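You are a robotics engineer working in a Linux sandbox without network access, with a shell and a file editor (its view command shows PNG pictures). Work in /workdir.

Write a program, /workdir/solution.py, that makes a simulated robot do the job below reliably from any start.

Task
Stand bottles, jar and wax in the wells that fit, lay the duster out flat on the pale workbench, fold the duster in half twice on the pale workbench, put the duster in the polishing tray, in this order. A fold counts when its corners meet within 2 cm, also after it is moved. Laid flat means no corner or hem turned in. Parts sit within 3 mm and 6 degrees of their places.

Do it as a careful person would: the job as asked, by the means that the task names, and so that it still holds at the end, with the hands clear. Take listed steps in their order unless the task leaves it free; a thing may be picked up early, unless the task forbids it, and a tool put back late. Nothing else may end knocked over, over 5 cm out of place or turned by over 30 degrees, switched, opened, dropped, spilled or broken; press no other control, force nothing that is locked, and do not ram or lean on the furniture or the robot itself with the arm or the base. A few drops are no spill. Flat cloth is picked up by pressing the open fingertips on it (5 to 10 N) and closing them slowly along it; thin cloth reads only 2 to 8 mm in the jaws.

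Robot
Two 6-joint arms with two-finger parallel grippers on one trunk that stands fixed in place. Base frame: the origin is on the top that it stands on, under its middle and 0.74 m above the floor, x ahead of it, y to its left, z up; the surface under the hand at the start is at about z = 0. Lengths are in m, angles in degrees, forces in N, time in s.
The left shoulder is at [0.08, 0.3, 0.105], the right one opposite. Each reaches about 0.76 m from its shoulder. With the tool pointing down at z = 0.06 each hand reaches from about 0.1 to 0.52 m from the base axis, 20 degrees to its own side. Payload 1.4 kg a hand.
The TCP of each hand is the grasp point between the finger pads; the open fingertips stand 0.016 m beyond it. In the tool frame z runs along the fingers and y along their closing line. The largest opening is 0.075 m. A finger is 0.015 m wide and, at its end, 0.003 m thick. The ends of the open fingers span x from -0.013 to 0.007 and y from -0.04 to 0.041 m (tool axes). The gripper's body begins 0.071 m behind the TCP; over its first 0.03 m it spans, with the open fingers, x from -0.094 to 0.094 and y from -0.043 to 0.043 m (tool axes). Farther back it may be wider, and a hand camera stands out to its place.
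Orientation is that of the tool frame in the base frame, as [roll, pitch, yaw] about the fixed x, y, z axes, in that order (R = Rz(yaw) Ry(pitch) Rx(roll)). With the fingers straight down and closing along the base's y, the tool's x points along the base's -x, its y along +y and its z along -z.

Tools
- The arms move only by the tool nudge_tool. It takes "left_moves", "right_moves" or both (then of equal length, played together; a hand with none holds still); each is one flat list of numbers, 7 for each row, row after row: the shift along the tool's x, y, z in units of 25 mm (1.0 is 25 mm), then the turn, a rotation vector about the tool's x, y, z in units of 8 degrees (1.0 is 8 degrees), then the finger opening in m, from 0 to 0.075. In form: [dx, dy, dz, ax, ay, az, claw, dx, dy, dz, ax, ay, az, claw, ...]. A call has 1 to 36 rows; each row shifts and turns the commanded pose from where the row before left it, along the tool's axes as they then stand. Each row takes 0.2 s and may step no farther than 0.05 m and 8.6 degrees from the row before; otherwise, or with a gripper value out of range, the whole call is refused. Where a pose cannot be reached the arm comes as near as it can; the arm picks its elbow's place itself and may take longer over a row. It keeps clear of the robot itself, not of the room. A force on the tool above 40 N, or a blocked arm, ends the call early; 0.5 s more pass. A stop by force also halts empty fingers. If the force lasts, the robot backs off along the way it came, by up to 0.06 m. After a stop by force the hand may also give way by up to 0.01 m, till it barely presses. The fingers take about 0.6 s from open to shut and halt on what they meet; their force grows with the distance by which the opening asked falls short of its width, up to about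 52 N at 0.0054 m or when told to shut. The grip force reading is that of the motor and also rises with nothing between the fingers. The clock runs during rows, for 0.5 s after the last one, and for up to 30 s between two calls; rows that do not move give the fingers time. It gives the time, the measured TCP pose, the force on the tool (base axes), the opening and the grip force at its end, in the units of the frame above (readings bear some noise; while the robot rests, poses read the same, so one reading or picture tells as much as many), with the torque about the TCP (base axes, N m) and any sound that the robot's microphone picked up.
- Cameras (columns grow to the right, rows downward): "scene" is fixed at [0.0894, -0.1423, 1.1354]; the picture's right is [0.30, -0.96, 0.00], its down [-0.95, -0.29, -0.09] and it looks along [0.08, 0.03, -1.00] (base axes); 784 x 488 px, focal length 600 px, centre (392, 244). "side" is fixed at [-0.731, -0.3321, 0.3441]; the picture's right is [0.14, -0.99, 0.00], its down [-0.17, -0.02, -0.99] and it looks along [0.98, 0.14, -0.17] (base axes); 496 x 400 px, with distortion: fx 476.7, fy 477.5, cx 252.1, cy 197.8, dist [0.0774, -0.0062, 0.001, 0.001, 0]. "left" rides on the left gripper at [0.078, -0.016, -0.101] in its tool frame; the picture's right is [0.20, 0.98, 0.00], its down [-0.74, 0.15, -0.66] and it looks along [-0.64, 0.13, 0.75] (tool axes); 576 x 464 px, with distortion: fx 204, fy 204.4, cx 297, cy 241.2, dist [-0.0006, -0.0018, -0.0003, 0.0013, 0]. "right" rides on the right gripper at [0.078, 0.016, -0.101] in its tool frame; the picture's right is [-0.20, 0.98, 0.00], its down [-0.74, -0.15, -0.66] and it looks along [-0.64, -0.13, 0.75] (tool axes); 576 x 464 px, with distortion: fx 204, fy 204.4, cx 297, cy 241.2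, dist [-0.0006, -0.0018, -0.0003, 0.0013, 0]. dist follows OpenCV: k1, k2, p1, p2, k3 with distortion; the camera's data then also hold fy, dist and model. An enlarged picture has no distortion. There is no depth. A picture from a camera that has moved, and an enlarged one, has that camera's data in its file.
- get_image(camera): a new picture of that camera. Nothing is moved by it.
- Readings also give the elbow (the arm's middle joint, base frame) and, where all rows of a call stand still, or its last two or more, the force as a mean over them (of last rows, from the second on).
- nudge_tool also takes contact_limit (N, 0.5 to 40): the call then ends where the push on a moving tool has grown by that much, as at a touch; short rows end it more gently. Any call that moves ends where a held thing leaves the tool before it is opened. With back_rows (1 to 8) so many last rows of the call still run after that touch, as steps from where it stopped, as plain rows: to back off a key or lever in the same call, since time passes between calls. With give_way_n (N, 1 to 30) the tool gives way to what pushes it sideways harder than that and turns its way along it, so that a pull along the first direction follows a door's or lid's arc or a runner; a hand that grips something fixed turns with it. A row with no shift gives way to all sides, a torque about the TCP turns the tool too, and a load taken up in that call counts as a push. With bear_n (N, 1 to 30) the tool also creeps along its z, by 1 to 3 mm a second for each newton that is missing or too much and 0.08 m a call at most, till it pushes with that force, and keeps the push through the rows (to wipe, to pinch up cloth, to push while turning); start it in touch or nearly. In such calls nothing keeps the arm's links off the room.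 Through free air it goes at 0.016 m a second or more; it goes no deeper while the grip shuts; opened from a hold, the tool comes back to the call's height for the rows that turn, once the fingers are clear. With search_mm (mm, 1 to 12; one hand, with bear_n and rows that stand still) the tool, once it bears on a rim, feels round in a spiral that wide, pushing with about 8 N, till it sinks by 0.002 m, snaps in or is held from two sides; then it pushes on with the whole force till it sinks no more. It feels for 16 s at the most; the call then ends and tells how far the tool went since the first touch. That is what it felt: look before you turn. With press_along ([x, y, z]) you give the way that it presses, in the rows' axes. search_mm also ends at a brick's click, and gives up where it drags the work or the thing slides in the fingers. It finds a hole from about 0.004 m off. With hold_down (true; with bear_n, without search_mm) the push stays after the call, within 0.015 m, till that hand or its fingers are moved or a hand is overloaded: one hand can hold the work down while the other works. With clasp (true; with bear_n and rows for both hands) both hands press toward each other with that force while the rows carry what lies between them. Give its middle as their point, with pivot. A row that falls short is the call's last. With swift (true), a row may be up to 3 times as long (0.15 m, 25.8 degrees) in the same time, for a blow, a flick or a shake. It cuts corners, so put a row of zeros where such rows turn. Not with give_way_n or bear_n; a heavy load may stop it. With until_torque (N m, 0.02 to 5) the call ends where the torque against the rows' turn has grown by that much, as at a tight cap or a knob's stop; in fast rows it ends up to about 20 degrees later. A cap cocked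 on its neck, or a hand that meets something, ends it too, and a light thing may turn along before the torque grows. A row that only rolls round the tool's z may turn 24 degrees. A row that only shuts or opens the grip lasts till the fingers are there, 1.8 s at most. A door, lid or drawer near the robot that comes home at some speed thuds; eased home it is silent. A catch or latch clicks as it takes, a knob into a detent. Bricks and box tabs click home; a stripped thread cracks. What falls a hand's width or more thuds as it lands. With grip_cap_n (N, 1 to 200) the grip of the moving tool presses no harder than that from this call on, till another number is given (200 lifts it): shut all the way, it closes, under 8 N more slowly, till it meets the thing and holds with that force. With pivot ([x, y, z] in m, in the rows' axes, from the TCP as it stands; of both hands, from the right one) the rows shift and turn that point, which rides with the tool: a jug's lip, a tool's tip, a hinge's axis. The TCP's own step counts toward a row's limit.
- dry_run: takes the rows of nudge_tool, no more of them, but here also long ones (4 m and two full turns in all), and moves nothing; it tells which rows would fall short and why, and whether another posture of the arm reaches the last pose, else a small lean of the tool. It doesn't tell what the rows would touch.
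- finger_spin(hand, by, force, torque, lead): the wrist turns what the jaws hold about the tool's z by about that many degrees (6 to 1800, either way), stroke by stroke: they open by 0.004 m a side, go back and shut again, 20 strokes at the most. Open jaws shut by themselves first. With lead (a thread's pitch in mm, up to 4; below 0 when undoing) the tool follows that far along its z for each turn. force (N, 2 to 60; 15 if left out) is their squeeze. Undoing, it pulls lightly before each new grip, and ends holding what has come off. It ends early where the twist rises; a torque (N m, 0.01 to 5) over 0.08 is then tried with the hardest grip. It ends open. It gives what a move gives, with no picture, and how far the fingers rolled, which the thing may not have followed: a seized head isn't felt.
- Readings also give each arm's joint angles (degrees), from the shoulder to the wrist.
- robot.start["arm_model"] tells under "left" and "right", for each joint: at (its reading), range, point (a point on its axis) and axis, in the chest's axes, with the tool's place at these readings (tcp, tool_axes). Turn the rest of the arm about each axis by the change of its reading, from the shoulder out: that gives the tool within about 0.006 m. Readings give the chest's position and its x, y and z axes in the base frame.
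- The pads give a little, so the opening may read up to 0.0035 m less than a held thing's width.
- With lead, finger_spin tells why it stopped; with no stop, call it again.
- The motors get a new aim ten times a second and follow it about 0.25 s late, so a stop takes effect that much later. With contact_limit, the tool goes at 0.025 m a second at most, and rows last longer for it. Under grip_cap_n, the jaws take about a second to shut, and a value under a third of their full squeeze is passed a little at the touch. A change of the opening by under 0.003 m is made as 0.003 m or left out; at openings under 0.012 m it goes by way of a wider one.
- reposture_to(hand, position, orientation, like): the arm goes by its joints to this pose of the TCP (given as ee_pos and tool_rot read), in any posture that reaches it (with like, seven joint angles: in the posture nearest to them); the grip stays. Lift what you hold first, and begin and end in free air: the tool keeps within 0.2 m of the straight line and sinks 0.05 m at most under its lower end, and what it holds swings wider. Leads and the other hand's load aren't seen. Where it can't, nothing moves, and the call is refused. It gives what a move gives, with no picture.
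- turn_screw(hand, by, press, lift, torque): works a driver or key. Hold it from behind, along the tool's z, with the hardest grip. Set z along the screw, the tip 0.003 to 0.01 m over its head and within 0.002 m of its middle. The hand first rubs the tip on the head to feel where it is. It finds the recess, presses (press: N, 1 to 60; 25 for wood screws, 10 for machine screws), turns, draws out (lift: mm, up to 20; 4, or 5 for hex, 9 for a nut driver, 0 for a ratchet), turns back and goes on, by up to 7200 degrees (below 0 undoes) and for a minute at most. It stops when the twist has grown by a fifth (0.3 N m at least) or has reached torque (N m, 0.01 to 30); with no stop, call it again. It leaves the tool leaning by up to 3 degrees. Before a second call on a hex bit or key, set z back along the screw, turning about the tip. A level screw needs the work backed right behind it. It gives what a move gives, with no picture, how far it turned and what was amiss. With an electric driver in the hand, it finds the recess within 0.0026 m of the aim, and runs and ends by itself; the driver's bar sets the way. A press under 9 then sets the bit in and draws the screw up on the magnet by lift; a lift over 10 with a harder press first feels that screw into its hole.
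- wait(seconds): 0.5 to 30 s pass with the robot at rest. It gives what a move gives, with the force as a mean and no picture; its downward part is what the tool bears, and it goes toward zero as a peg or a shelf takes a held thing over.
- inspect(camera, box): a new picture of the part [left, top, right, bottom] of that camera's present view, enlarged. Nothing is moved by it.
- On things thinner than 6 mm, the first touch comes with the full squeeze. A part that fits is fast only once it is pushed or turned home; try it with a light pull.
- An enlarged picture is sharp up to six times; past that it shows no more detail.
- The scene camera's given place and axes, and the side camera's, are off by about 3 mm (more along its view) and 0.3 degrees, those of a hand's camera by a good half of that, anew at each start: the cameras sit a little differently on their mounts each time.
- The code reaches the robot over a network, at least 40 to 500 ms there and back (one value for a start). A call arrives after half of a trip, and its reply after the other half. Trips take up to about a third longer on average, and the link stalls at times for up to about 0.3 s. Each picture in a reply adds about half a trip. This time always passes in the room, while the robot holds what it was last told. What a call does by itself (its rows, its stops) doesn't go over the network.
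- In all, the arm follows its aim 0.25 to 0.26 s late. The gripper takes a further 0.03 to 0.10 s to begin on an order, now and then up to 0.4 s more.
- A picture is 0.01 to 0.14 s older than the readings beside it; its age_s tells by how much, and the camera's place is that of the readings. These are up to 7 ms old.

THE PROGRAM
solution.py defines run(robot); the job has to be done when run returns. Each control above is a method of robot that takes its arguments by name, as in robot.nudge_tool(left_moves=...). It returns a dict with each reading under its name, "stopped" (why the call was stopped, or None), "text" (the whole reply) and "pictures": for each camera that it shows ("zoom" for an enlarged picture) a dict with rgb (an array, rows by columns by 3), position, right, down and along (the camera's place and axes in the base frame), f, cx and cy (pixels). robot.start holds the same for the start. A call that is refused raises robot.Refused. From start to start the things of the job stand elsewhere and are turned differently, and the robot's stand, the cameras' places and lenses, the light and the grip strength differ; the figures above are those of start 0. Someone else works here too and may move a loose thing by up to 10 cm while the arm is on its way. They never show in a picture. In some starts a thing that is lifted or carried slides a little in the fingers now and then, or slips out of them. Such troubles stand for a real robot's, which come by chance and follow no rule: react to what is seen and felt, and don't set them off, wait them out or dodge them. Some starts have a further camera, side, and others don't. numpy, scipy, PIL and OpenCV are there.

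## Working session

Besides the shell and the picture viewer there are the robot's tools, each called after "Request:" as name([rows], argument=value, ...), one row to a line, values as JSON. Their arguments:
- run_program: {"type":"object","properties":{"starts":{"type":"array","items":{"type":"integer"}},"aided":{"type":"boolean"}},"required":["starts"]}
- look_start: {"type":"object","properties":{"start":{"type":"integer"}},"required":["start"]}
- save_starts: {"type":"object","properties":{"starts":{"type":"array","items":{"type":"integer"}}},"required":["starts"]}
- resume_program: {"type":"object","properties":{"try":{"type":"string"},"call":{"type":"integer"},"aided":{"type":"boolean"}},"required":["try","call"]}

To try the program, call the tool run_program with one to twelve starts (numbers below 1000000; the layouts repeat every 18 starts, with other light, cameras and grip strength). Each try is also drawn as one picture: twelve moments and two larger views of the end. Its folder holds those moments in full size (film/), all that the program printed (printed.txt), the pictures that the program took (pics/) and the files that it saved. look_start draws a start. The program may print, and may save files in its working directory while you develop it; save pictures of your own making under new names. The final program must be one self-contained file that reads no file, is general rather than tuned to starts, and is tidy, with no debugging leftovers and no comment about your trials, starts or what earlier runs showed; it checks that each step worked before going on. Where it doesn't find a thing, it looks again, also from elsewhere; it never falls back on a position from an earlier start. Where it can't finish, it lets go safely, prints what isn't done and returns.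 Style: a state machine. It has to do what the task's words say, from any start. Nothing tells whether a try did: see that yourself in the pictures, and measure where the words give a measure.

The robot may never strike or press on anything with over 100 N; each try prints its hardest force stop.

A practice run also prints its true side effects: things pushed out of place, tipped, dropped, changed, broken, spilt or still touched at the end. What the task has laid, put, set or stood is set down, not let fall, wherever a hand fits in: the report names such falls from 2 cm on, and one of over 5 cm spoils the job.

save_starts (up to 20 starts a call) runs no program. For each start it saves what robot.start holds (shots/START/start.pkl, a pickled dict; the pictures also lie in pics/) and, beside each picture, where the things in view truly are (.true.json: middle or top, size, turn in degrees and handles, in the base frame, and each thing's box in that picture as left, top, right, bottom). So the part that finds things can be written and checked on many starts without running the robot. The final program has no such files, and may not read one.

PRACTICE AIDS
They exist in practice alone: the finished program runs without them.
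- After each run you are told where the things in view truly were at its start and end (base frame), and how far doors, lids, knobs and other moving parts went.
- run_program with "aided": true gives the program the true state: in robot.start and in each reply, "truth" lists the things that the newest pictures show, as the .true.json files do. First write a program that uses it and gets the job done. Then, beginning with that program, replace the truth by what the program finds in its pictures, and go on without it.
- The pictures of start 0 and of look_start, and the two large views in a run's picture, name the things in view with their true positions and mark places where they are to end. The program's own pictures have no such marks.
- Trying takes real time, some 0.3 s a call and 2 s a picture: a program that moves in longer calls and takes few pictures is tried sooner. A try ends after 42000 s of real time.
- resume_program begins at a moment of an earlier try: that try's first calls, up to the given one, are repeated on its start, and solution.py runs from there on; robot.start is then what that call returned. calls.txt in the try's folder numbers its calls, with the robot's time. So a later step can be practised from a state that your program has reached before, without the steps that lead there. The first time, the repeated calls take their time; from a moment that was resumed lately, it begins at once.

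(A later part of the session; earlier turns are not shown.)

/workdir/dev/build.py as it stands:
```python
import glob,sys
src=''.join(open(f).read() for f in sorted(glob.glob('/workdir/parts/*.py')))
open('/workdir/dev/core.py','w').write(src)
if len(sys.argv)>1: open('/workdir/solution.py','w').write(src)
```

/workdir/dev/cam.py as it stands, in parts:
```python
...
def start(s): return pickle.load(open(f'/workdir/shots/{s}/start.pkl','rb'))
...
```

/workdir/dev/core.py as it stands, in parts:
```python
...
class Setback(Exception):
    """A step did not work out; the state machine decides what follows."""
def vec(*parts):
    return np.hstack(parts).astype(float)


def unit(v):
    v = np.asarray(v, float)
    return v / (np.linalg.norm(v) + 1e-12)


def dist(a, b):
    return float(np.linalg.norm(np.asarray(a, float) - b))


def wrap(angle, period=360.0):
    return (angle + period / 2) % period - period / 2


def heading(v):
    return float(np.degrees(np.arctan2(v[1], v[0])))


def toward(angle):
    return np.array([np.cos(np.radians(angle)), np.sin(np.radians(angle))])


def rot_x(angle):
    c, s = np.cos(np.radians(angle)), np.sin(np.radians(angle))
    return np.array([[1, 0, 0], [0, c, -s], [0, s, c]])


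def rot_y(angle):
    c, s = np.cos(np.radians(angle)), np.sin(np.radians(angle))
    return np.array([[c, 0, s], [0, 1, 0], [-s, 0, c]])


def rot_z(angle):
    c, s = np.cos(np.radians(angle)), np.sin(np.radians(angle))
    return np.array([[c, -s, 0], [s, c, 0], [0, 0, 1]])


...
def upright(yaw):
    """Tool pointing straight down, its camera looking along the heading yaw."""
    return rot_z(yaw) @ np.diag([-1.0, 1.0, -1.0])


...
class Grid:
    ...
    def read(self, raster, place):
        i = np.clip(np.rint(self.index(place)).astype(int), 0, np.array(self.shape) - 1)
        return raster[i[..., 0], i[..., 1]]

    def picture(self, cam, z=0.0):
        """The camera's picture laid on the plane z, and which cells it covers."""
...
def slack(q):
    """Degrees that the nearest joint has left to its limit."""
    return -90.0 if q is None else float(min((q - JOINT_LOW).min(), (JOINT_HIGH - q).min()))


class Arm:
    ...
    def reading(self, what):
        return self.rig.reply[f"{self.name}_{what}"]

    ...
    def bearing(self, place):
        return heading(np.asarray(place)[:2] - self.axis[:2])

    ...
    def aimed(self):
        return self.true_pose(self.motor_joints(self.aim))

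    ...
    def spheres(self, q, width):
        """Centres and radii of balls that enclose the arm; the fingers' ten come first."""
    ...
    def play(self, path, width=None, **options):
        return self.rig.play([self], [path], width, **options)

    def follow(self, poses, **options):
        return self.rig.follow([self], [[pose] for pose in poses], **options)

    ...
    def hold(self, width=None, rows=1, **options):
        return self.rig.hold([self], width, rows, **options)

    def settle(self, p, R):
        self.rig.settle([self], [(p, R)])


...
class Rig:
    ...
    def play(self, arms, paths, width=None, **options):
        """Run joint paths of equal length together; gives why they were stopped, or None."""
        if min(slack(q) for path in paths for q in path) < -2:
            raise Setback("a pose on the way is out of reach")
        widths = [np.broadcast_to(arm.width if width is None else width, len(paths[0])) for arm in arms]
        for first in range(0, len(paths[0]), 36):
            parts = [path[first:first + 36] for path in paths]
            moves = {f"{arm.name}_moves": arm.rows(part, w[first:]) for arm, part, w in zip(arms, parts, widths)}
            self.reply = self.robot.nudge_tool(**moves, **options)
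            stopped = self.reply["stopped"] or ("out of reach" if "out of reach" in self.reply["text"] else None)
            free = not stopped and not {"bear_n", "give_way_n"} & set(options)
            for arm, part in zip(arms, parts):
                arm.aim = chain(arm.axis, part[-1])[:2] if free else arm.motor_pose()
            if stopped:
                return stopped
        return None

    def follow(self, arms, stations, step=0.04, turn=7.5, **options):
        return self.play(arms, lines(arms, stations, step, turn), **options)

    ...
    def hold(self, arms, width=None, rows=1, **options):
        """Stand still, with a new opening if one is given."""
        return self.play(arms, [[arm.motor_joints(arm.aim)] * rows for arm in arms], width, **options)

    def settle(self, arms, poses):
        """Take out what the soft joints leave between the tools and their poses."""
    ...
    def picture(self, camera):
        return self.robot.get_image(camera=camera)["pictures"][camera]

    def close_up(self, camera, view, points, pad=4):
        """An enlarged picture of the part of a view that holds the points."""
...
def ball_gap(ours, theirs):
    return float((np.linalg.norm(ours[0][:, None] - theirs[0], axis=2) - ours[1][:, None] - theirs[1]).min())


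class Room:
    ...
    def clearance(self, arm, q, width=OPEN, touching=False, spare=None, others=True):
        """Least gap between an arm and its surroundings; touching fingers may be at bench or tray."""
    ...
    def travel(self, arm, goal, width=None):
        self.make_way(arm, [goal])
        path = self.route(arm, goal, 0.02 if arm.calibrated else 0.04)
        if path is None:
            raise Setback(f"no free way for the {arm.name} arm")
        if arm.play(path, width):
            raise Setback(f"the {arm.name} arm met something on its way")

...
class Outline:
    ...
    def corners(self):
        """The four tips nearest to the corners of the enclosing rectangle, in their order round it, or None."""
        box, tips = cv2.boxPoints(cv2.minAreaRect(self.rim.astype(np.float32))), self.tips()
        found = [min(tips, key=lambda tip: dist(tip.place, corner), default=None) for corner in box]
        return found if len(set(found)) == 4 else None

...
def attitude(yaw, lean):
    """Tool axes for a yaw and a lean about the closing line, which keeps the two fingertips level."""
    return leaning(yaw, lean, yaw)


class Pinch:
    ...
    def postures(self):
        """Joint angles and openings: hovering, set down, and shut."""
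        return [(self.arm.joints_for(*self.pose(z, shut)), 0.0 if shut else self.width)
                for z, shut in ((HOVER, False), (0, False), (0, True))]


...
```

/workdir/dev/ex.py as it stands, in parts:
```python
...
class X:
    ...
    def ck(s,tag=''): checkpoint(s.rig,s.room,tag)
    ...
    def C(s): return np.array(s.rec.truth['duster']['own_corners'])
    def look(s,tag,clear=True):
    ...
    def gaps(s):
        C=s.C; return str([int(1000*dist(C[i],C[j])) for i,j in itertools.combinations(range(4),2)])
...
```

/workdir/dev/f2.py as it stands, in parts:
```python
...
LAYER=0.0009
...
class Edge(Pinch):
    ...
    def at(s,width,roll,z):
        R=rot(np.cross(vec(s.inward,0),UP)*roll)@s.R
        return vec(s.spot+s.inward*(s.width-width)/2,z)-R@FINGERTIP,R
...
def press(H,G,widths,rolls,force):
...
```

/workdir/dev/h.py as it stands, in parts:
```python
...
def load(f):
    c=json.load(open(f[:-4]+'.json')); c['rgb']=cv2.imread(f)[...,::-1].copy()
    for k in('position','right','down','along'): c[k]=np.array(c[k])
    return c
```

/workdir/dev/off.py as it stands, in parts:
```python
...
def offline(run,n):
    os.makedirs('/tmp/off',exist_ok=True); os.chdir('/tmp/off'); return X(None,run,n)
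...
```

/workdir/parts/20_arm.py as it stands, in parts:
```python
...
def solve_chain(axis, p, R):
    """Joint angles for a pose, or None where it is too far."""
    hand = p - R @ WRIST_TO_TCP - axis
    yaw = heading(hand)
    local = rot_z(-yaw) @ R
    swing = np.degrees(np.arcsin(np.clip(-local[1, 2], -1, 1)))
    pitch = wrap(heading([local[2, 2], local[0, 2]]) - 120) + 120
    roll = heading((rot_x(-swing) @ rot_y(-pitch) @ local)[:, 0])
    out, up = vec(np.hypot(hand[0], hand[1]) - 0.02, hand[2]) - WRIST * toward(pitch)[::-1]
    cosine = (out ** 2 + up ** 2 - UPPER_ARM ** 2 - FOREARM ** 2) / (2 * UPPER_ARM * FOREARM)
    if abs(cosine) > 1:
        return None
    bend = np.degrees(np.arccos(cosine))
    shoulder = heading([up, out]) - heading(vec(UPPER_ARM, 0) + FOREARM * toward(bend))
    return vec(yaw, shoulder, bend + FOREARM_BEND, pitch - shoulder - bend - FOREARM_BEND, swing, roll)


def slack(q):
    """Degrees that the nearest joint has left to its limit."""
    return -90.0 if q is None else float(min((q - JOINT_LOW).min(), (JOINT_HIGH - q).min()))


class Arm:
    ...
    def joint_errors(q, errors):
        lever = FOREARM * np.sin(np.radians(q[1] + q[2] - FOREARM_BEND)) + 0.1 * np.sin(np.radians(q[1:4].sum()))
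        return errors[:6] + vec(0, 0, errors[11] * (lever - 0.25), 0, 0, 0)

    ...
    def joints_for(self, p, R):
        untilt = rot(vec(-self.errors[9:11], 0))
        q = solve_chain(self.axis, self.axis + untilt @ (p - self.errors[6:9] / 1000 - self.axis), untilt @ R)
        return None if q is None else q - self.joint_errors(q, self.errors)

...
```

```bash
cd /workdir; cat dev/h.py dev/ex.py dev/f2.py dev/off.py dev/mv.py; cat solution.py
```

```text
"""dev harness: counting wrapper, checkpoints, picture dumps"""
import sys,pickle,json,glob,os,time; sys.path.insert(0,'/workdir/dev')
import numpy as np, cv2
np.set_printoptions(precision=3,suppress=True,linewidth=170)
class Rec:
    def __init__(s,robot,n=0,save=True):
        s.r=robot; s.n=n; s.start=robot.start; s.Refused=robot.Refused; s.truth={}; s.save=save; s.clock=0; s.readings=None; s.note(robot.start)
    def note(s,rep):
        for t in rep.get('truth') or []:
            if t['name'] not in s.truth or ('centre' in t)==('centre' in s.truth[t['name']]): s.truth[t['name']]=t
        s.clock=rep.get('clock',getattr(s,'clock',0))
    def __getattr__(s,name):
        if name.startswith('__'): raise AttributeError(name)
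        def call(**k):
            rep=getattr(s.r,name)(**k); s.n+=1; s.note(rep); s.last=rep
            if s.save and name in('get_image','inspect'):
                c=list(rep['pictures'].values())[0]; f=f"v{s.n:04d}_{k['camera']}{'z' if name=='inspect' else ''}"
                cv2.imwrite(f+'.png',c['rgb'][...,::-1])
                json.dump({**{a:(b.tolist() if hasattr(b,'tolist') else b) for a,b in c.items() if a!='rgb'},'truth':rep.get('truth'),'r':getattr(s,'readings',None)},open(f+'.json','w'))
            if name in('nudge_tool','wait'):
                odd=[l for l in rep['text'].split('\n') if l.strip() and not l.startswith(('clock','left_','right_','chest','left joints','right joints','stops so far'))]
                if odd: print(f'   !{s.n}',' | '.join(odd)[:330])
            if name in('nudge_tool','wait'): s.readings={a:b for a,b in rep.items() if a.startswith(('left','right'))}
            return rep
        return call
def checkpoint(rig,obj,tag=''):
    rec=rig.robot; rig.robot=None
    pickle.dump((rig,obj,rec.n,rec.truth),open(f'ck{rec.n:04d}.pkl','wb')); rig.robot=rec; print('CK',rec.n,tag,'t=%.0f'%rec.clock)
def restore(robot,run,n):
    rig,obj,n,tr=pickle.load(open(f'/workdir/runs/{run}/ck{n:04d}.pkl','rb')); rig.robot=Rec(robot,n); rig.robot.truth=tr; return rig,obj
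def load(f):
    c=json.load(open(f[:-4]+'.json')); c['rgb']=cv2.imread(f)[...,::-1].copy()
    for k in('position','right','down','along'): c[k]=np.array(c[k])
    return c
from h import *; from core import *
CK={9:('024_start9',72),4:('026_start4',86),1:('026_start1',88),16:('024_start16',74),15:('024_start15',153),0:('026_start0',90)}
class X:
    show=1
    def __init__(s,robot,run,n):
        s.rig,s.room=restore(robot,run,n); s.init()
    def init(s):
        s.rec=s.rig.robot; s.near=s.rig.arms[0 if s.room.open_side>0 else 1]; s.far=s.rig.other(s.near); s.sg=s.near.side
        s.L,s.R=s.A=s.rig.arms; s.H=Hands(s.room)
        for a in s.A:
            if not hasattr(a,'holding'): a.holding=0.001<a.reading('width')<0.006
            a.attitude=getattr(a,'attitude',(getattr(a,'yaw',0.0),0)); a.rest=None,None
        s.area=np.array([[x,y*s.sg,0] for x in np.linspace(.1,.52,7) for y in np.linspace(-.19,.3,9)]); s.room.bare[:]=True
    def ck(s,tag=''): checkpoint(s.rig,s.room,tag)
    @property
    def C(s): return np.array(s.rec.truth['duster']['own_corners'])
    def look(s,tag,clear=True):
        if clear: s.room.clear_view(s.area)
        c=s.rig.close_up('scene',s.rig.scene,np.array([[x,y*s.sg,0] for x in(.05,.56) for y in(-.19,.4)]))
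        d=s.rec.truth['duster']; g=Grid([0.03,0.08*s.sg-0.3],[0.56,0.08*s.sg+0.3],0.00125)
        o=g.picture(c)[0][::-1,::-1,::-1].copy()
        def uv(q): i=g.index(q); return (int(g.shape[1]-1-i[1]),int(g.shape[0]-1-i[0]))
        for k,q in enumerate(d.get('own_corners',[])): cv2.circle(o,uv(q),3,(255,0,0),1); cv2.putText(o,str(k),uv(q),0,0.5,(255,0,0),1)
        s.o=Outline(s.room,c,s.room.arm_mask(c),[0.03,0.11*s.sg-0.32],[0.6,0.11*s.sg+0.32]); s.t=s.o.tips()
        for t in s.t: cv2.line(o,uv(t.place),uv(t.place+0.02*toward(t.inward)),(0,0,255),1); cv2.putText(o,'%d'%t.angle,uv(t.place-0.015*toward(t.inward)+[0,.01]),0,0.4,(0,0,160),1)
        s.s=s.o.stretches()
        for e in s.s*s.show: cv2.line(o,uv(e.ends[0].place),uv(e.ends[1].place),(0,160,0),1); cv2.putText(o,'%.1f'%e.along_weave,uv(e.middle),0,0.45,(0,100,0),1)
        cv2.imwrite(f'o{s.rec.n:04d}_{tag}.png',o)
        print(s.rec.n,tag,str(np.rint(s.C*1000).astype(int).tolist()).replace(' ',''),d.get('lies_open'),'%.2f'%(s.o.area/SIDE**2),{k:v for k,v in d.items() if k not in('name','centre','corners','own_corners','lies_open','top_z','box')} or '')
        return s.o
    def both(s,pair,force=7):
        s.room.make_way(s.L,[pair.pinches[0].postures()[1][0]])
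        ok=s.H.take(pair.pinches,force); print('  take',[(p.spot.round(3).tolist(),int(p.yaw),p.lean,p.arm.reading('width')) for p in pair.pinches])
        if not ok: s.H.let_go(s.A)
        return ok
    def lay(s,pair,end=0.17,drop=0.33,far=0.55,shakes=3):
        s.H.carry(s.A,[*pair.lift,pair.at(0.43,0.44)])
        if shakes: s.H.shake(s.A,shakes)
        s.H.carry(s.A,[pair.at(x,z) for x,z in((far,drop+0.02),(far-0.09,drop-0.04),(end+0.04,0.05),(end,0.015))])
    def spread(s,n):
        for it in range(n):
            if s.H.holders(): s.H.let_go(s.H.holders())
            o=s.look('free'); s.ck()
            if o.area>0.96*SIDE**2: return True
            for e in sorted(s.s,key=lambda e:-(min(e.length,0.34)/0.1+2*e.along_weave-e.bulge/0.02-sum(abs(t.angle-90) for t in e.ends)/60)):
                pair=plan_pair(s.H,o,e,0.04*s.sg)
                if pair: break
                print('  no plan',e.middle)
            else: return False
            if s.both(pair): s.lay(pair)
    def say(s,t): s.rig.picture('scene'); print(t,np.rint(1000*s.L.tip()),str(np.rint(1000*s.C).astype(int).tolist()).replace(' ',''))
    def corner_pinches(s,places,way,turn,y0,w=0.05):
        P=[]
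        for a,place in zip(s.A,places):
            yaw=turn+a.side*y0; c=toward(yaw+90); ins=(-way*toward(turn),-a.side*toward(turn+90))
            drift=sum(w/2*abs(c@d)*d for d in ins)
            P.append(list(s.H.pinches(a,place+drift+sum((0.008+0.005*abs(toward(yaw)@d))*d for d in ins),yaw,w,drift)))
        return s.H.together(*P)
    def corners(s,way,y0):
        tips=[max(s.t,key=lambda t:t.place@[way,k*.7]) for k in (1,-1)]
        turn=wrap(heading(tips[0].place-tips[1].place)-90)
        return Pair(s.corner_pinches([t.place for t in tips],way,turn,y0),turn,0.03)
    def lay_in(s,pair,y0,edge=0.55,end=0.13):
        sp=pair.span-0.004; P=s.corner_pinches([vec(end,0.03+k*0.17) for k in (1,-1)],-1,0,y0); half=(sp-dist(P[0].end,P[1].end))/2
        P=s.corner_pinches([vec(end,0.03+k*(0.17+half)) for k in (1,-1)],-1,0,y0); xe=P[0].end[0]
        s.H.carry(s.A,[pair.at(*q) for q in((edge+0.06,0.35),(edge+0.07,0.2),(edge-0.05,0.1),(edge-0.15,0.06),(xe+0.05,0.035))],0.03,[[p.pose(0.012,True) for p in P]])
        return P
    def release(s,P):
        for p in P: s.H.undo(p)
        s.rig.follow(s.A,[[(a.aimed()[0]+0.04*UP,a.aimed()[1]) for a in s.A]],step=0.015)
    def quad(s):
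        return np.array([max(s.t,key=lambda t:t.place@d).place for d in ((-1,1),(1,1),(1,-1),(-1,-1))])
    def gaps(s):
        C=s.C; return str([int(1000*dist(C[i],C[j])) for i,j in itertools.combinations(range(4),2)])
def variant():
    f='/workdir/dev/variant'; v=int(open(f).read())
    if os.getcwd()!='/tmp/off' or os.environ.get('NEXT'): open(f,'w').write(str(v+1))
    print('variant',v); return v
def zoom(x,a,tag,box=(200,130,400,290)):
    c=x.rec.inspect(camera=a.name,box=list(box))['pictures']['zoom']; cv2.imwrite(f'z{x.rec.n:04d}_{tag}.png',cv2.resize(c['rgb'][...,::-1],(400,320)))
def fold_pick(x,ends,inset=0.015,w=0.05):
    d=unit(ends[0]-ends[1]); sp=[x.o.on_check_line(e+k*inset*d,k*d) for e,k in zip(ends,(-1,1))]
    turn=wrap(heading(sp[0]-sp[1])-90)
    P=x.H.together(*[list(x.H.pinches(a,p,turn-a.side*90,w)) for a,p in zip(x.A,sp)])
    return Pair(P,turn,0.03)
def strip_mid(x):
    q=[t.place for t in x.o.corners()]; k=int(dist(q[0],q[1])<dist(q[1],q[2]))
    return sorted([(q[k]+q[k+1])/2,(q[k+2]+q[(k+3)%4])/2],key=lambda p:-p[1])
"""fold-2 building blocks under trial"""
from ex import *
LAYER=0.0009
def push_cloth(H,start,goal,reach=0.105,slant=-27,force=5):
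    """start, goal: (x,y,heading) of the cloth"""
    rig,arms=H.rig,H.rig.arms
    count=int(max(dist(start[:2],goal[:2])/0.008,abs(goal[2]-start[2])/3,3))
    course=[start+(goal-start)*k/count for k in range(count+1)]
    ends=sorted((1,-1),key=lambda k:-k*toward(start[2]+slant)[1])
    def plan(a,k,turn):
        for lean in (0,8,-8,16,-16):
            P=[Pinch(a,c[:2]+k*(reach+0.003*min(i/3,1))*toward(c[2]+slant),c[2]+turn,lean,0.06) for i,c in enumerate(course)]
            if all(slack(q)>3 and H.room.clearance(a,q,w,touching=True,others=False)>0.004 for p in P[::3]+P[-1:] for q,w in p.postures()[:2]): return P
    opts=[[P for turn in(0,90,-90,45,-45,180) if (P:=plan(a,k,turn))] for a,k in zip(arms,ends)]
    for both in itertools.product(*opts):
        if min(H.gap([P[i].postures()[1][0] for P in both],0.06) for i in(0,count//2,-1))>0.028: break
    else: raise Setback('no way to push')
    first=[P[0] for P in both]; print('push',[(int(p.yaw),p.lean) for p in first])
    for p in first: H.room.travel(p.arm,p.postures()[0][0],0.06)
    rig.follow(arms,[[p.pose(0.025) for p in first]],step=0.02); rig.settle(arms,[p.pose(0.025) for p in first]); rig.follow(arms,[[p.pose(0.008) for p in first]],step=0.008)
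    rig.play(arms,[[a.joints_for(*p.pose(0.008)) for p in [P[0]]*9+P+[P[-1]]*2] for a,P in zip(arms,both)],bear_n=force)
    rig.shift(arms,0.04*UP,step=0.02)
def corner_in_view(cam,corner,inward,along):
    """the corner of the cloth near the expected one"""
    steps=np.arange(-0.035,0.05,0.0005); warm=sum(tints(cam['rgb'],0.8)[1:])
    for _ in range(3):
        places=corner+steps[:,None,None]*inward+steps[:,None]*along
        v=sample(warm,project(cam,np.dstack([places,np.full(places.shape[:2],0.002)])))
        wood=np.median(np.concatenate([v[:20].ravel(),v[:,:20].ravel()])); cloth=np.median(v[-50:,-50:])
        m=v>(wood+cloth)/2; band=(steps>0.008)&(steps<0.028)
        s,t=(steps[-1]-np.median(k.sum(0))*0.0005 for k in(m[:,band],m.T[:,band]))
        corner=corner+s*inward+t*along
    return corner,cloth-wood
class Edge(Pinch):
    def __init__(s,arm,corner,inward,along,inset,yaw,lean,depth):
        w=depth+0.007; s.corner,s.inward,s.along,s.inset,s.depth=corner,inward,along,inset,depth
        super().__init__(arm,corner+(inset+0.007)*along+(depth-w/2)*inward,yaw,lean,w,inward*w/2)
        s.p=s.p+0.008*np.sin(np.radians(abs(lean)))*UP
    def at(s,width,roll,z):
        R=rot(np.cross(vec(s.inward,0),UP)*roll)@s.R
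        return vec(s.spot+s.inward*(s.width-width)/2,z)-R@FINGERTIP,R
    def moved(s,corner): return Edge(s.arm,corner,s.inward,s.along,s.inset,s.yaw,s.lean,s.depth)
    def heights(s):
        p,R=s.arm.pose(); tip=p+R@FINGERTIP; d=R[:,1]*np.sign(R[:2,1]@s.inward)*s.arm.reading('width')/2
        return (tip-d)[2],(tip+d)[2]
def edge_grips(H,corners,inward,insets,depth):
    along=unit(corners[1]-corners[0]); opts=[]
    for a,c,k,inset in zip(H.rig.arms,corners,(1,-1),insets):
        G=[Edge(a,c,inward,k*along,inset,wrap(heading(inward)+s),lean,depth) for s in(90,-90) for lean in range(-40,41,5)]
        opts.append([g for g in G if g.R[:2,2]@(k*along)>-0.01 and all(slack(q)>3 and H.room.clearance(a,q,w,touching=True,others=False)>0.004 for q,w in g.postures())])
    for flip in(1,-1):
        both=H.together(*[[g for g in G if flip*a.side*np.sign(g.yaw)<0 and abs(g.lean)<=35] for a,G in zip(H.rig.arms,opts)])
        if both: return both
    raise Setback('no edge grips')
def press(H,G,widths,rolls,force):
    arms=[g.arm for g in G]; widths=np.array(widths); rolls=np.array(rolls)
    down=unit(sum(g.R.T@-UP for g in G)).tolist()
    for _ in range(4):
        z=[(lambda p,R:(p+R@FINGERTIP)[2])(*a.aimed()) for a in arms]
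        paths=[[g.arm.joints_for(*g.at(w,r,z[i])) for w,r in zip(widths,rolls[:,i])] for i,g in enumerate(G)]
        if not H.rig.play(arms,paths,widths,bear_n=force,press_along=down): break
        k=abs(widths-np.mean([a.reading('width') for a in arms])).argmin(); widths,rolls=widths[k:],rolls[k:]

def take_edges(x,corners,inward,insets,depth,layers,rock,bias=-0.0003,tag='',force=9):
    H=x.H; rig=H.rig; arms=rig.arms; G=edge_grips(H,corners,inward,insets,depth); w=G[0].width
    for g in G:
        if dist(g.arm.tip(),vec(g.spot,0.04))>0.04: H.room.travel(g.arm,g.postures()[0][0],w)
    rig.follow(arms,[[g.at(w,0,0.035) for g in G]],step=0.02,width=w); rig.hold(arms)
    seen=[corner_in_view(g.arm.true_camera(rig.picture(g.arm.name),g.arm.motor_joints()),g.corner,g.inward,g.along) for g in G]
    print(tag,[(int(g.yaw),g.lean,np.rint(1000*(c-g.corner)).tolist(),round(float(k),2)) for g,(c,k) in zip(G,seen)])
    G=[g.moved(c) for g,(c,_) in zip(G,seen)]; t=LAYER*layers; nominal=np.degrees(t/w)
    poses=[g.at(w,nominal+5*rock,0.02) for g in G]; rig.follow(arms,[poses],step=0.02); rig.settle(arms,poses)
    rig.follow(arms,[[g.at(w,nominal+5*rock,0.009+t/2) for g in G]],step=0.008)
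    rig.picture('scene'); C0=x.C
    def note(k):
        for a in arms: zoom(x,a,tag+k+a.name[0]+'_%d'%(1e4*a.reading('width')),(225,145,375,265))
        print('  ',k,[a.reading('width') for a in arms],[np.round(1e3*np.array(g.heights()),1).tolist() for g in G],[int(1e3*(g.arm.tip()[:2]-g.spot)@g.inward) for g in G],end=' ')
        rig.picture('scene'); print(str(np.rint((x.C-C0)*1000).astype(int).tolist()).replace(' ',''))
    error=np.zeros(2)
    if rock:
        press(H,G,[w]*10,[[nominal+5]*2]*10,force); outer=np.array([g.heights()[0] for g in G])
        press(H,G,[w]*8,[[nominal+r]*2 for r in(2,-2,-5,-5,-5,-5,-5,-5)],force); inner=np.array([g.heights()[1] for g in G])
        error=np.degrees((inner-outer-t)/w); print('   rock',outer*1e3,inner*1e3,error); error=np.clip(error,-4,4)
    widths=np.array([w]*(6 if rock else 10)+list(np.arange(w-0.004,0.0135,-0.004)))
    rolls=np.degrees((t+bias)/np.maximum(widths,0.018))[:,None]+error
    if rock: rolls[0]=(rolls[0]+nominal-5)/2
    press(H,G,widths,rolls,force); note('a')
    press(H,G,[widths[-1],0,0,0],[rolls[-1]]*4,force); rig.hold(arms,rows=2,grip_cap_n=40)
    rig.follow(arms,[[g.at(0,0,0.035) for g in G]],step=0.01,grip_cap_n=200); note('b')
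    for g in G: g.arm.holding=g.arm.reading('width')>0.001; g.arm.attitude=(g.yaw,g.lean)
    return G
def set_down(H,G,tips,way,z,sweep=0.012):
    """way: the direction in which the held edge is to fall"""
    rig=H.rig; arms=rig.arms; at=lambda d,h:[(vec(t+d*way,h)-g.R@FINGERTIP,g.R) for g,t in zip(G,tips)]
    rig.follow(arms,[at(0,z+0.01)],step=0.015); rig.settle(arms,at(0,z+0.01)); rig.follow(arms,[at(0,z)],step=0.008)
    rig.follow(arms,[at(0.006,z),at(0.015,z),at(0.015,z)],width=0.032)
    rig.follow(arms,[at(0.015+sweep,z+0.003),at(0.02+sweep,0.04)],step=0.01)
    for a in arms: a.holding=False
from ex import *
import ex
from scipy.spatial.transform import Rotation as Ro
class Fake:
    """ideal kinematic stand-in for the robot; pictures are a fixed saved one"""
    Refused=RuntimeError
    def __init__(s,rig,pic,truth):
        s.start=dict(rig.reply); s.rep=dict(rig.reply); s.pic=pic; s.truth=truth; s.pose={a.name:a.aim for a in rig.arms}
    def nudge_tool(s,**k):
        s.rep=dict(s.rep,stopped=None,text='',truth=None)
        for n in('left','right'):
            p,R=s.pose[n]
            for r in np.reshape(k.get(n+'_moves',[]),(-1,7)):
                lim=3 if k.get('swift') else 1
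                assert np.linalg.norm(r[:3])*.025<=.05*lim and np.linalg.norm(r[3:6])*8<=8.6*lim and 0<=r[6]<=.075,r
                p=p+R@r[:3]*.025; R=R@rot(r[3:6]*8); s.rep[n+'_width']=max(r[6],0.0019)
            s.pose[n]=p,R; s.rep[n+'_ee_pos']=p; s.rep[n+'_tool_rot']=Ro.from_matrix(R).as_euler('xyz',degrees=True)
        return s.rep
    def wait(s,**k): return s.rep
    def get_image(s,camera,**k): return {'pictures':{camera:s.pic},'truth':s.pic.get('truth')}
    def inspect(s,**k): return {'pictures':{'zoom':s.pic},'truth':s.pic.get('truth')}
def fake_restore(robot,run,n):
    rig,obj,n,tr=pickle.load(open(f'/workdir/runs/{run}/ck{n:04d}.pkl','rb'))
    fs=sorted(glob.glob(f'/workdir/runs/{run}/v*_scenez.png'),key=lambda f:abs(int(os.path.basename(f)[1:5])-n))
    rig.robot=Rec(Fake(rig,load(fs[0]) if fs else rig.scene,tr),n,save=False); rig.robot.truth=tr; return rig,obj
ex.restore=fake_restore
def offline(run,n):
    os.makedirs('/tmp/off',exist_ok=True); os.chdir('/tmp/off'); return X(None,run,n)
if __name__=='__main__':
    os.makedirs('/tmp/off',exist_ok=True); os.chdir('/tmp/off')
    g={}; exec(open('/workdir/solution.py').read(),g); g['run'](None)
import sys,glob,os; sys.path.insert(0,'/workdir/dev')
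from mont import *
run=sys.argv[1]; pat=sys.argv[2] if len(sys.argv)>2 else 'v*'; cols=int(sys.argv[3]) if len(sys.argv)>3 else 3; sc=float(sys.argv[4]) if len(sys.argv)>4 else 0.6
fs=[]
for r in sorted(glob.glob(f'/workdir/runs/{run}')):
  for p in pat.split(','): fs+=sorted(glob.glob(f'{r}/{p}.png')+glob.glob(f'{r}/{p}.jpg'))
a=int(sys.argv[5]) if len(sys.argv)>5 else 0; b=int(sys.argv[6]) if len(sys.argv)>6 else 40
print(len(fs)); fs=fs[a:b]
cv2.imwrite('/workdir/view/m.png',mont([cv2.imread(f) for f in fs],cols,sc,[(f.split('/')[3].split('start')[1]+':' if '*' in run else '')+os.path.basename(f)[:-4] for f in fs]))
import sys; sys.path.insert(0,'/workdir/dev')
from f2 import *
def ends(x,sign):
    q=sorted((c.place for c in x.o.corners()),key=lambda p:-sign*p[0]); return sorted(q[:2],key=lambda p:-p[1]),sorted(q[2:],key=lambda p:-p[1])
def inward_of(c,way): d=toward(heading(c[0]-c[1])-90); return d*way
def run(robot):
    x=X(robot,'066_start9',970); H=x.H; rig=x.rig; x.show=0; x.look('0')
    m=strip_mid(x); push_cloth(H,vec((m[0]+m[1])/2,heading(m[1]-m[0])+90),vec(0.305,0.04,-3)); x.look('1'); print(x.gaps()); x.ck()
    far,near=ends(x,1)
    if os.getcwd()=='/tmp/off':
        far,near=[vec(.488,.12),vec(.478,-.058)],[vec(.132,.138),vec(.122,-.04)]
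        import f2; f2.corner_in_view=lambda cam,c,i,a:(c,1)
    ins=inward_of(far,-1); insets=(0.016,0.007)
    for k,(depth,rock) in enumerate(((0.03,1),(0.024,0),(0.024,1))):
        G=take_edges(x,far,ins,insets,depth,2,rock,tag='t%d'%k); far=[g.corner for g in G]
        if k<2: set_down(H,G,[g.end for g in G],-ins,0.009,0)
    x.ck()
    if not all(a.holding for a in x.A): return
    out=inward_of(near,1); al=unit(near[1]-near[0])
    goal=lambda near:[c+k*al*(i+0.007)+out*(depth-0.002) for c,k,i in zip(near,(1,-1),insets)]
    T=goal(near); st=[]
    for th in (25,50,70,90,110,130,150):
        r=1-0.1*abs(np.sin(np.radians(2*th))); f=(1-r*np.cos(np.radians(th)))/2
        st.append([vec(g.end+(t-g.end)*f,0.005+0.15*r*np.sin(np.radians(th)),g.yaw,g.lean) for g,t in zip(G,T)])
    st.append([vec(t+0.033*out,0.04,g.yaw,g.lean) for g,t in zip(G,T)])
    H.carry(x.A,st,0.02); rig.hold(x.A); x.say('over')
    seen=[f2c(x,a,c,out,k*al) for a,c,k in zip(x.A,near,(1,-1))]; print('near',np.rint(1e3*(np.array(seen)-near)).tolist())
    set_down(H,G,goal(seen),-out,0.013); x.look('2'); print(x.gaps()); x.ck()
    near,_=ends(x,-1)
    if os.getcwd()=='/tmp/off': near=seen
    out=inward_of(near,1)
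    G=take_edges(x,near,out,(0.018,0.012),0.028,4,1,tag='p'); x.ck()
    if not all(a.holding for a in x.A): return
    st=[[vec(g.end+[dx,dy],z,g.yaw,g.lean) for g in G] for dx,dy,z in((0.04,0,0.1),(0.12,0,0.17),(0.12,-0.08,0.2))]
    H.carry(x.A,st,0.02); x.say('hang')
    st=[[vec(g.end+[dx,-0.08],z,g.yaw,g.lean) for g in G] for dx,z in((0.08,0.17),(0.12,0.14),(0.18,0.1),(0.23,0.05),(0.25,0.03))]
    H.carry(x.A,st,0.02); set_down(H,G,[g.end+[0.255,-0.08] for g in G],out,0.015); x.look('3'); print(x.gaps())
def f2c(x,a,c,i,al):
    import f2
    return f2.corner_in_view(a.true_camera(x.rig.picture(a.name),a.motor_joints()),c,i,al)[0]
```

```bash
cd /workdir
python3 - <<'E'
import re
s=open('parts/20_arm.py').read()
s=s.replace('''    """Joint angles for a pose, or None where it is too far."""''','''    """Joint angles for a pose; where it is too far, the elbow's angle lies beyond its limit."""''')
s=s.replace('''    if abs(cosine) > 1:
        return None
    bend = np.degrees(np.arccos(cosine))
''','''    bend = np.degrees(np.arccos(np.clip(cosine, -1, 1))) - 200 * max(cosine - 1, 0)
''')
s=s.replace('''    return -90.0 if q is None else float(min(''','''    return float(min(''')
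s=s.replace('''        return None if q is None else q - self.joint_errors(q, self.errors)''','''        return q - self.joint_errors(q, self.errors)''')
open('parts/20_arm.py','w').write(s)
E
python3 dev/build.py; cd /workdir/dev; python3 - <<'E'
from off import *
x=offline('063_start9',968); print(x.C, list(x.rig.robot.start.keys())[:5]); 
import time
t=time.time()
for i in range(100):
    q=x.L.joints_for(vec(.3,.1,.1),upright(0)); x.room.clearance(x.L,q,0.03,others=False)
print((time.time()-t)*10,'ms')
x.look('0'); print([c.place for c in x.o.corners()])
print(x.room.tray.middle,x.room.tray.yaw,[(c.name,c.foot) for c in x.room.tray.containers])
print(pickle.load(open('/workdir/shots/9/start.pkl','rb'))['pictures'].keys())
E
ls /workdir/runs/078_start9 | head -50
```

```text
[[ 0.409 -0.153  0.001]
 [ 0.411  0.206  0.001]
 [ 0.411  0.205  0.006]
 [ 0.41  -0.145  0.001]] ['stopped', 'text', 'clock', 'left_ee_pos', 'left_tool_rot']
0.36309003829956055 ms
969 0 [[409,-153,1],[411,206,1],[411,205,6],[410,-145,1]] 0.5 0.50 
[array([ 0.237, -0.147]), array([ 0.412, -0.148]), array([0.414, 0.206]), array([0.239, 0.205])]
[ 0.278 -0.291] 89.37525192317948 [('pumice jar', array([ 0.363, -0.247,  0.006])), ('wax stick', array([ 0.272, -0.335,  0.006])), ('oil bottle', array([ 0.371, -0.343,  0.006])), ('shellac bottle', array([ 0.263, -0.235,  0.006]))]
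dict_keys(['scene', 'right', 'left', 'side'])
calls.txt
ck0984.pkl
ck1066.pkl
film
film.png
o0971_0.png
o0984_1.png
pics
printed.txt
solution.py
v0971_scenez.json
v0971_scenez.png
v0984_scenez.json
v0984_scenez.png
v0990_left.json
v0990_left.png
v0991_right.json
v0991_right.png
v0997_scene.json
v0997_scene.png
v1002_leftz.json
v1002_leftz.png
v1003_rightz.json
v1003_rightz.png
v1004_scene.json
v1004_scene.png
v1008_leftz.json
v1008_leftz.png
v1009_rightz.json
v1009_rightz.png
v1010_scene.json
v1010_scene.png
v1020_left.json
v1020_left.png
v1021_right.json
v1021_right.png
v1027_scene.json
v1027_scene.png
v1030_leftz.json
v1030_leftz.png
v1031_rightz.json
v1031_rightz.png
v1032_scene.json
v1032_scene.png
v1036_leftz.json
v1036_leftz.png
v1037_rightz.json
v1037_rightz.png
v1038_scene.json
v1038_scene.png
```

```bash
cd /workdir; cat > dev/sp.py <<'E'
"""spatula building blocks under trial"""
from f2 import *
class Wish:
    """A fingertip's place and the tool axes liked there; give: degrees per unit of cost about the vertical, the closing line and the tool's x."""
    def __init__(s,arm,place,R,width=0.0,finger=0,give=(10,10,10)):
        s.arm,s.place,s.R,s.width,s.give=arm,vec(place),R,width,np.array(give,float)
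        s.anchor=FINGERTIP+[0,finger*width/2,0]
    def pose(s,x):
        a,b,c=x*s.give; R=rot_z(a)@s.R@rot_y(b)@rot_x(c)
        return s.place-R@s.anchor,R
def grant(H,wishes,x0=None,say=False):
    def lacks(x):
        out,balls=[],[]
        for w,part in zip(wishes,x.reshape(-1,3)):
            q=w.arm.joints_for(*w.pose(part))
            out+=[np.maximum(5-np.minimum(q-JOINT_LOW,JOINT_HIGH-q),0),[max(0.007-H.room.clearance(w.arm,q,w.width,touching=True,others=False),0)*1000]]
            balls.append(w.arm.spheres(q,w.width))
        if len(balls)==2: out.append([max(0.032-ball_gap(*balls),0)*1000])
        return np.concatenate(out)
    x=least_squares(lambda x:vec(x,3*lacks(x)),np.zeros(3*len(wishes)) if x0 is None else x0,diff_step=None,max_nfev=40,xtol=1e-3,ftol=1e-3).x
    if say: print('   grant',[np.rint(p*w.give).astype(int).tolist() for w,p in zip(wishes,x.reshape(-1,3))],'lack %.1f'%lacks(x).max(), lacks(x).argmax())
    if lacks(x).max()>3: raise Setback('out of reach')
    return [w.pose(p) for w,p in zip(wishes,x.reshape(-1,3))],x
def granted(H,stations,say=False):
    x,out=None,[]
    for wishes in stations:
        poses,x=grant(H,wishes,x,say); out.append(poses)
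    return out
def spatula(psi,tilt,flip): return rot_z(psi)@rot_y(-tilt)@upright(90*flip)
def views(x,tag,at,r=0.13):
    rig=x.rig; pts=np.array([vec(at[:2]+[a*r,b*r],z) for a in(-1,1) for b in(-1,1) for z in(0,0.1)]); ims=[]
    if not hasattr(x,'side'): x.side=rig.picture('side')
    ims.append(rig.close_up('side',x.side,pts)['rgb']); ims.append(rig.close_up('scene',rig.scene,pts)['rgb'])
    ims+=[rig.picture(a.name)['rgb'][60:400,80:500] for a in x.A]
    cv2.imwrite(f'w{x.rec.n:04d}_{tag}.png',np.hstack([cv2.resize(i,(int(i.shape[1]*330/i.shape[0]),330)) for i in ims])[...,::-1])
    rig.picture('scene'); print(x.rec.n,tag,[np.rint(1000*a.tip()).astype(int).tolist() for a in x.A],[a.reading('width') for a in x.A],str(np.rint(1000*x.C).astype(int).tolist()).replace(' ',''))
def corner_grip(H,arm,corner,inward,depth=0.03,layers=2,force=8):
    rig=H.rig; along=toward(heading(inward)+90); w=depth+0.007
    for lean in sorted(range(-40,41,4),key=abs):
        G=[Edge(arm,corner,inward,along,-0.007,wrap(heading(inward)+s),lean,depth) for s in(90,-90)]
        G=[g for g in G if all(slack(q)>4 and H.room.clearance(arm,q,k,touching=True,others=False)>0.004 for q,k in [(arm.joints_for(*g.pose(0.015)),w)]+g.postures()[1:])]
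        if G: break
    else: raise Setback('no corner grip')
    g=G[0]; t=LAYER*layers; print('corner grip',g.yaw,g.lean)
    H.room.travel(arm,arm.joints_for(*grant(H,[Wish(arm,vec(g.spot,0.06),g.R,w)])[0][0]),w)
    pose=g.at(w,np.degrees(t/w),0.018); arm.follow([pose],step=0.02); arm.settle(*pose); arm.follow([g.at(w,np.degrees(t/w),0.009)],step=0.008)
    widths=np.array([w]*10+list(np.arange(w-0.004,0.0135,-0.004))+[0,0,0]); rolls=np.degrees(t/np.maximum(widths,0.018))[:,None]
    press(H,[g],widths,rolls,force); arm.hold(rows=2,grip_cap_n=40); arm.follow([g.at(0,0,0.015)],step=0.01,grip_cap_n=200)
    arm.holding=arm.reading('width')>0.001; print('  width',arm.reading('width'))
    return g
E
cat > solution.py <<'E'
import sys; sys.path.insert(0,'/workdir/dev')
from sp import *
def run(robot):
    x=X(robot,'063_start9',968); H=x.H; rig=x.rig; x.show=0; x.look('0'); L,R=x.A; off=os.getcwd()=='/tmp/off'
    q=sorted((c.place for c in x.o.corners()),key=lambda p:-p[1]); S,O=sorted(q[:2],key=lambda p:p[0]); S2,O2=sorted(q[2:],key=lambda p:p[0])
    v=unit(O-S); u=unit(S2+O2-S-O); psi=heading(u); at=lambda a,b,z:vec(S+a*u+b*v,z)
    g=corner_grip(H,R,S,unit(u+v))
    if not R.holding: return
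    tilt,W=52,0.05
    helper=Wish(R,at(0.025,0.035,0.075),attitude(g.yaw-15,30),give=(5,10,10))
    spat=lambda a,b,z,w=W:Wish(L,at(a,b,z),spatula(psi,tilt,1),w,1,(5,5,3))
    entry=0.095
    P=grant(H,[spat(0.045,entry,0.007),helper],say=True)[0]
    R.follow([grant(H,[Wish(R,at(0.02,0.025,0.04),g.R)])[0][0],P[1]],step=0.015)
    helper=Wish(R,helper.place,P[1][1],give=(.01,.01,.01)); RL=P[0][1]
    pose=lambda a,b,z,w=W:(at(a,b,z)-RL@(FINGERTIP+[0,w/2,0]),RL)
    x.room.travel(L,L.joints_for(*pose(-0.035,entry,0.04)),W); L.follow([pose(-0.025,entry,0.008)],step=0.015); L.settle(*pose(-0.025,entry,0.008))
    views(x,'before',S+0.08*v); x.ck()
    L.follow([pose(0.045,entry,0.007)],step=0.01); views(x,'in',S+0.08*v)
    O=x.C[1:3,:2].mean(0); a,b=(O-S)@u,(O-S)@v
    L.follow([pose(a+0.032,b-0.02,0.007)],step=0.008); views(x,'traced',S+0.08*v)
    ws=[0.04,0.03,0.02,0.014]
    L.play([L.joints_for(*pose(a+0.032,b-0.02,0.009,w)) for w in ws+[0.006,0,0]],ws+[0,0,0]); L.hold(rows=2,grip_cap_n=40); L.hold(grip_cap_n=200)
    views(x,'shut',S+0.08*v); L.holding=L.reading('width')>0.001; x.ck()
    span=min(dist(L.tip(),R.tip()),0.16); mid=0.089-0.002; print('span',span)
    def station(s,z,f,side=0,goal=None):
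        return [Wish(L,at(s+0.008*(1-2*f),mid+side+span/2,z),spatula(psi,tilt-(tilt+10)*f,1),give=(5,10,10)),Wish(R,at(s-0.004*(1-2*f),mid+side-span/2,z),attitude(g.yaw-15-(g.yaw*2-15-2*(psi+90))*f,30-15*f),give=(8,20,20))]
    rig.follow(x.A,granted(H,[station(*k) for k in((0.025,0.08,0.1),(0.04,0.125,0.25),(0.08,0.15,0.4),(0.11,0.152,0.5))],True),step=0.02); views(x,'top',S+0.08*v+0.12*u)
    F=x.C[[0,3],:2].mean(0); sf=(F-S)@u if not off else 0.29; side=(F-S)@v-0.176; print('free end',sf,side)
    r=0.178-0.02; c=sf-0.178
    rig.follow(x.A,granted(H,[station(c+k*r*np.sin(np.radians(th)),0.008+k*r*np.cos(np.radians(th)),0.5+th/160,side) for th,k in((20,.93),(40,.92),(60,.94),(78,.98))],True),step=0.02); views(x,'over',S+0.08*v+0.2*u)
    F=x.C[[0,3],:2].mean(0); sf=(F-S)@u if not off else 0.29; side=(F-S)@v-0.176; print('free end',sf,side)
    P=grant(H,station(sf-0.02,0.012,1,side),say=True)[0]; rig.follow(x.A,[P],step=0.01); rig.settle(x.A,P); views(x,'down',S+0.08*v+0.2*u); x.ck()
    ways=[vec(u,0),vec(unit(u-v),0)]; mv=lambda d,z:[(p+d*w+z*UP,R_) for (p,R_),w in zip(P,ways)]
    rig.follow(x.A,[mv(0.006,0),mv(0.015,0),mv(0.015,0)],width=0.032); rig.follow(x.A,[mv(0.03,0.002)],step=0.008)
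    for a in x.A: a.holding=False
    views(x,'open',S+0.08*v+0.2*u)
    rig.follow(x.A,[grant(H,[Wish(a,a.tip()+0.05*UP,a.aimed()[1],0.032) for a in x.A])[0]],step=0.02)
    x.look('2'); print(x.gaps()); x.ck()
E
python3 dev/off.py
```

```text
969 0 [[409,-153,1],[411,206,1],[411,205,6],[410,-145,1]] 0.5 0.50 
corner grip 45.00729333377228 20
  width 0.0019
   grant [[-3, 1, 2], [0, -5, -10]] lack 0.0 14
985 before [[333, 216, 28], [273, 181, 75]] [np.float64(0.05), 0.0019] [[409,-153,1],[411,206,1],[411,205,6],[410,-145,1]]
CK 985  t=1732
991 in [[333, 146, 27], [273, 181, 75]] [np.float64(0.05), 0.0019] [[409,-153,1],[411,206,1],[411,205,6],[410,-145,1]]
997 traced [[390, 160, 27], [273, 181, 75]] [np.float64(0.05), 0.0019] [[409,-153,1],[411,206,1],[411,205,6],[410,-145,1]]
1005 shut [[391, 175, 9], [273, 181, 75]] [0.0019, 0.0019] [[409,-153,1],[411,206,1],[411,205,6],[410,-145,1]]
CK 1005  t=1732
span 0.1348367039431402
   grant [[0, 1, 2], [0, -7, -10]] lack 0.0 0
   grant [[0, 1, 3], [0, -7, -15]] lack 0.0 14
   grant [[-1, 2, 5], [0, -11, -15]] lack 0.0 3
   grant [[-1, 1, 7], [0, -15, -16]] lack 0.0 14
1011 top [[392, 96, 152], [258, 96, 152]] [0.0019, 0.0019] [[409,-153,1],[411,206,1],[411,205,6],[410,-145,1]]
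free end 0.29 -0.0068272918154091145
   grant [[-1, 1, 10], [0, -16, -21]] lack 0.0 3
   grant [[-1, 1, 12], [0, -18, -25]] lack 0.1 3
   grant [[0, 0, 15], [-1, -16, -29]] lack 0.0 3
   grant [[0, 0, 17], [-1, -11, -33]] lack 0.0 3
1017 over [[385, -49, 40], [250, -62, 40]] [0.0019, 0.0019] [[409,-153,1],[411,206,1],[411,205,6],[410,-145,1]]
free end 0.29 -0.0068272918154091145
   grant [[0, 0, 0], [0, 3, -1]] lack 66.3 2Traceback (most recent call last):
  File "/workdir/dev/off.py", line 31, in <module>
    g={}; exec(open('/workdir/solution.py').read(),g); g['run'](None)
                                                       ~~~~~~~~^^^^^^
  File "<string>", line 33, in run
  File "/workdir/dev/sp.py", line 22, in grant
    if lacks(x).max()>3: raise Setback('out of reach')
                         ^^^^^^^^^^^^^^^^^^^^^^^^^^^^^
core.Setback: out of reach
```

```bash
cd /workdir; python3 - <<'E'
s=open('dev/sp.py').read()
s=s.replace('''    x=least_squares(lambda x:vec(x,3*lacks(x)),np.zeros(3*len(wishes)) if x0 is None else x0,diff_step=None,max_nfev=40,xtol=1e-3,ftol=1e-3).x
''','''    for start in ([] if x0 is None else [x0])+[vec(*(w.pitched(a) for w in wishes)) for a in (0,20,40)]:
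        x=least_squares(lambda x:vec(x-1,3*lacks(x-1))-vec(0*x,0*lacks(x-1)) if 0 else vec(x-5,3*lacks(x-5)),start+5,max_nfev=60,xtol=1e-4,ftol=1e-3).x-5
        if lacks(x).max()<1: break
''').replace("vec(x-1,3*lacks(x-1))-vec(0*x,0*lacks(x-1)) if 0 else ","")
s=s.replace('''    def pose(s,x):''','''    def pitched(s,angle):
        turn=s.R.T@vec(toward(s.arm.bearing(s.place)-90),0)*angle
        return vec(0,turn[1],turn[0])/s.give*(s.give>1)
    def pose(s,x):''')
open('dev/sp.py','w').write(s)
E
time python3 dev/off.py
```

```text
969 0 [[409,-153,1],[411,206,1],[411,205,6],[410,-145,1]] 0.5 0.50 
corner grip 45.00729333377228 20
  width 0.0019
   grant [[-3, 0, 2], [0, -2, -9]] lack 0.0 14
985 before [[333, 216, 28], [273, 181, 75]] [np.float64(0.05), 0.0019] [[409,-153,1],[411,206,1],[411,205,6],[410,-145,1]]
CK 985  t=1732
991 in [[332, 146, 27], [273, 181, 75]] [np.float64(0.05), 0.0019] [[409,-153,1],[411,206,1],[411,205,6],[410,-145,1]]
997 traced [[390, 161, 27], [273, 181, 75]] [np.float64(0.05), 0.0019] [[409,-153,1],[411,206,1],[411,205,6],[410,-145,1]]
1005 shut [[391, 175, 9], [273, 181, 75]] [0.0019, 0.0019] [[409,-153,1],[411,206,1],[411,205,6],[410,-145,1]]
CK 1005  t=1732
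span 0.1348368391733509
   grant [[0, 1, 2], [0, -7, -10]] lack 0.0 0
   grant [[0, 1, 3], [0, -7, -15]] lack 0.0 14
   grant [[-1, 2, 5], [0, -11, -15]] lack 0.0 3
   grant [[-1, 1, 7], [0, -15, -16]] lack 0.0 14
1011 top [[392, 96, 152], [258, 96, 152]] [0.0019, 0.0019] [[409,-153,1],[411,206,1],[411,205,6],[410,-145,1]]
free end 0.29 -0.0068272918154091145
   grant [[0, 1, 10], [1, -26, -13]] lack 0.0 14
   grant [[0, 1, 12], [0, -16, -26]] lack 0.0 14
   grant [[0, 0, 15], [-1, -14, -30]] lack 0.0 3
   grant [[0, 0, 16], [-1, -7, -33]] lack 0.0 14
1017 over [[385, -49, 40], [250, -62, 40]] [0.0019, 0.0019] [[409,-153,1],[411,206,1],[411,205,6],[410,-145,1]]
free end 0.29 -0.0068272918154091145
   grant [[-4, 4, 19], [6, 40, -15]] lack 0.0 0
1023 down [[385, -56, 12], [250, -68, 12]] [0.0019, 0.0019] [[409,-153,1],[411,206,1],[411,205,6],[410,-145,1]]
CK 1023  t=1732Traceback (most recent call last):
  File "/workdir/dev/off.py", line 31, in <module>
    g={}; exec(open('/workdir/solution.py').read(),g); g['run'](None)
                                                       ~~~~~~~~^^^^^^
  File "<string>", line 35, in run
  File "/workdir/dev/core.py", line 375, in follow
    return self.play(arms, lines(arms, stations, step, turn), **options)
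           ~~~~~~~~~^^^^^^^^^^^^^^^^^^^^^^^^^^^^^^^^^^^^^^^^^^^^^^^^^^^^
  File "/workdir/dev/core.py", line 360, in play
    raise Setback("a pose on the way is out of reach")
core.Setback: a pose on the way is out of reach

real	0m1.370s
user	0m1.492s
sys	0m0.072s
```

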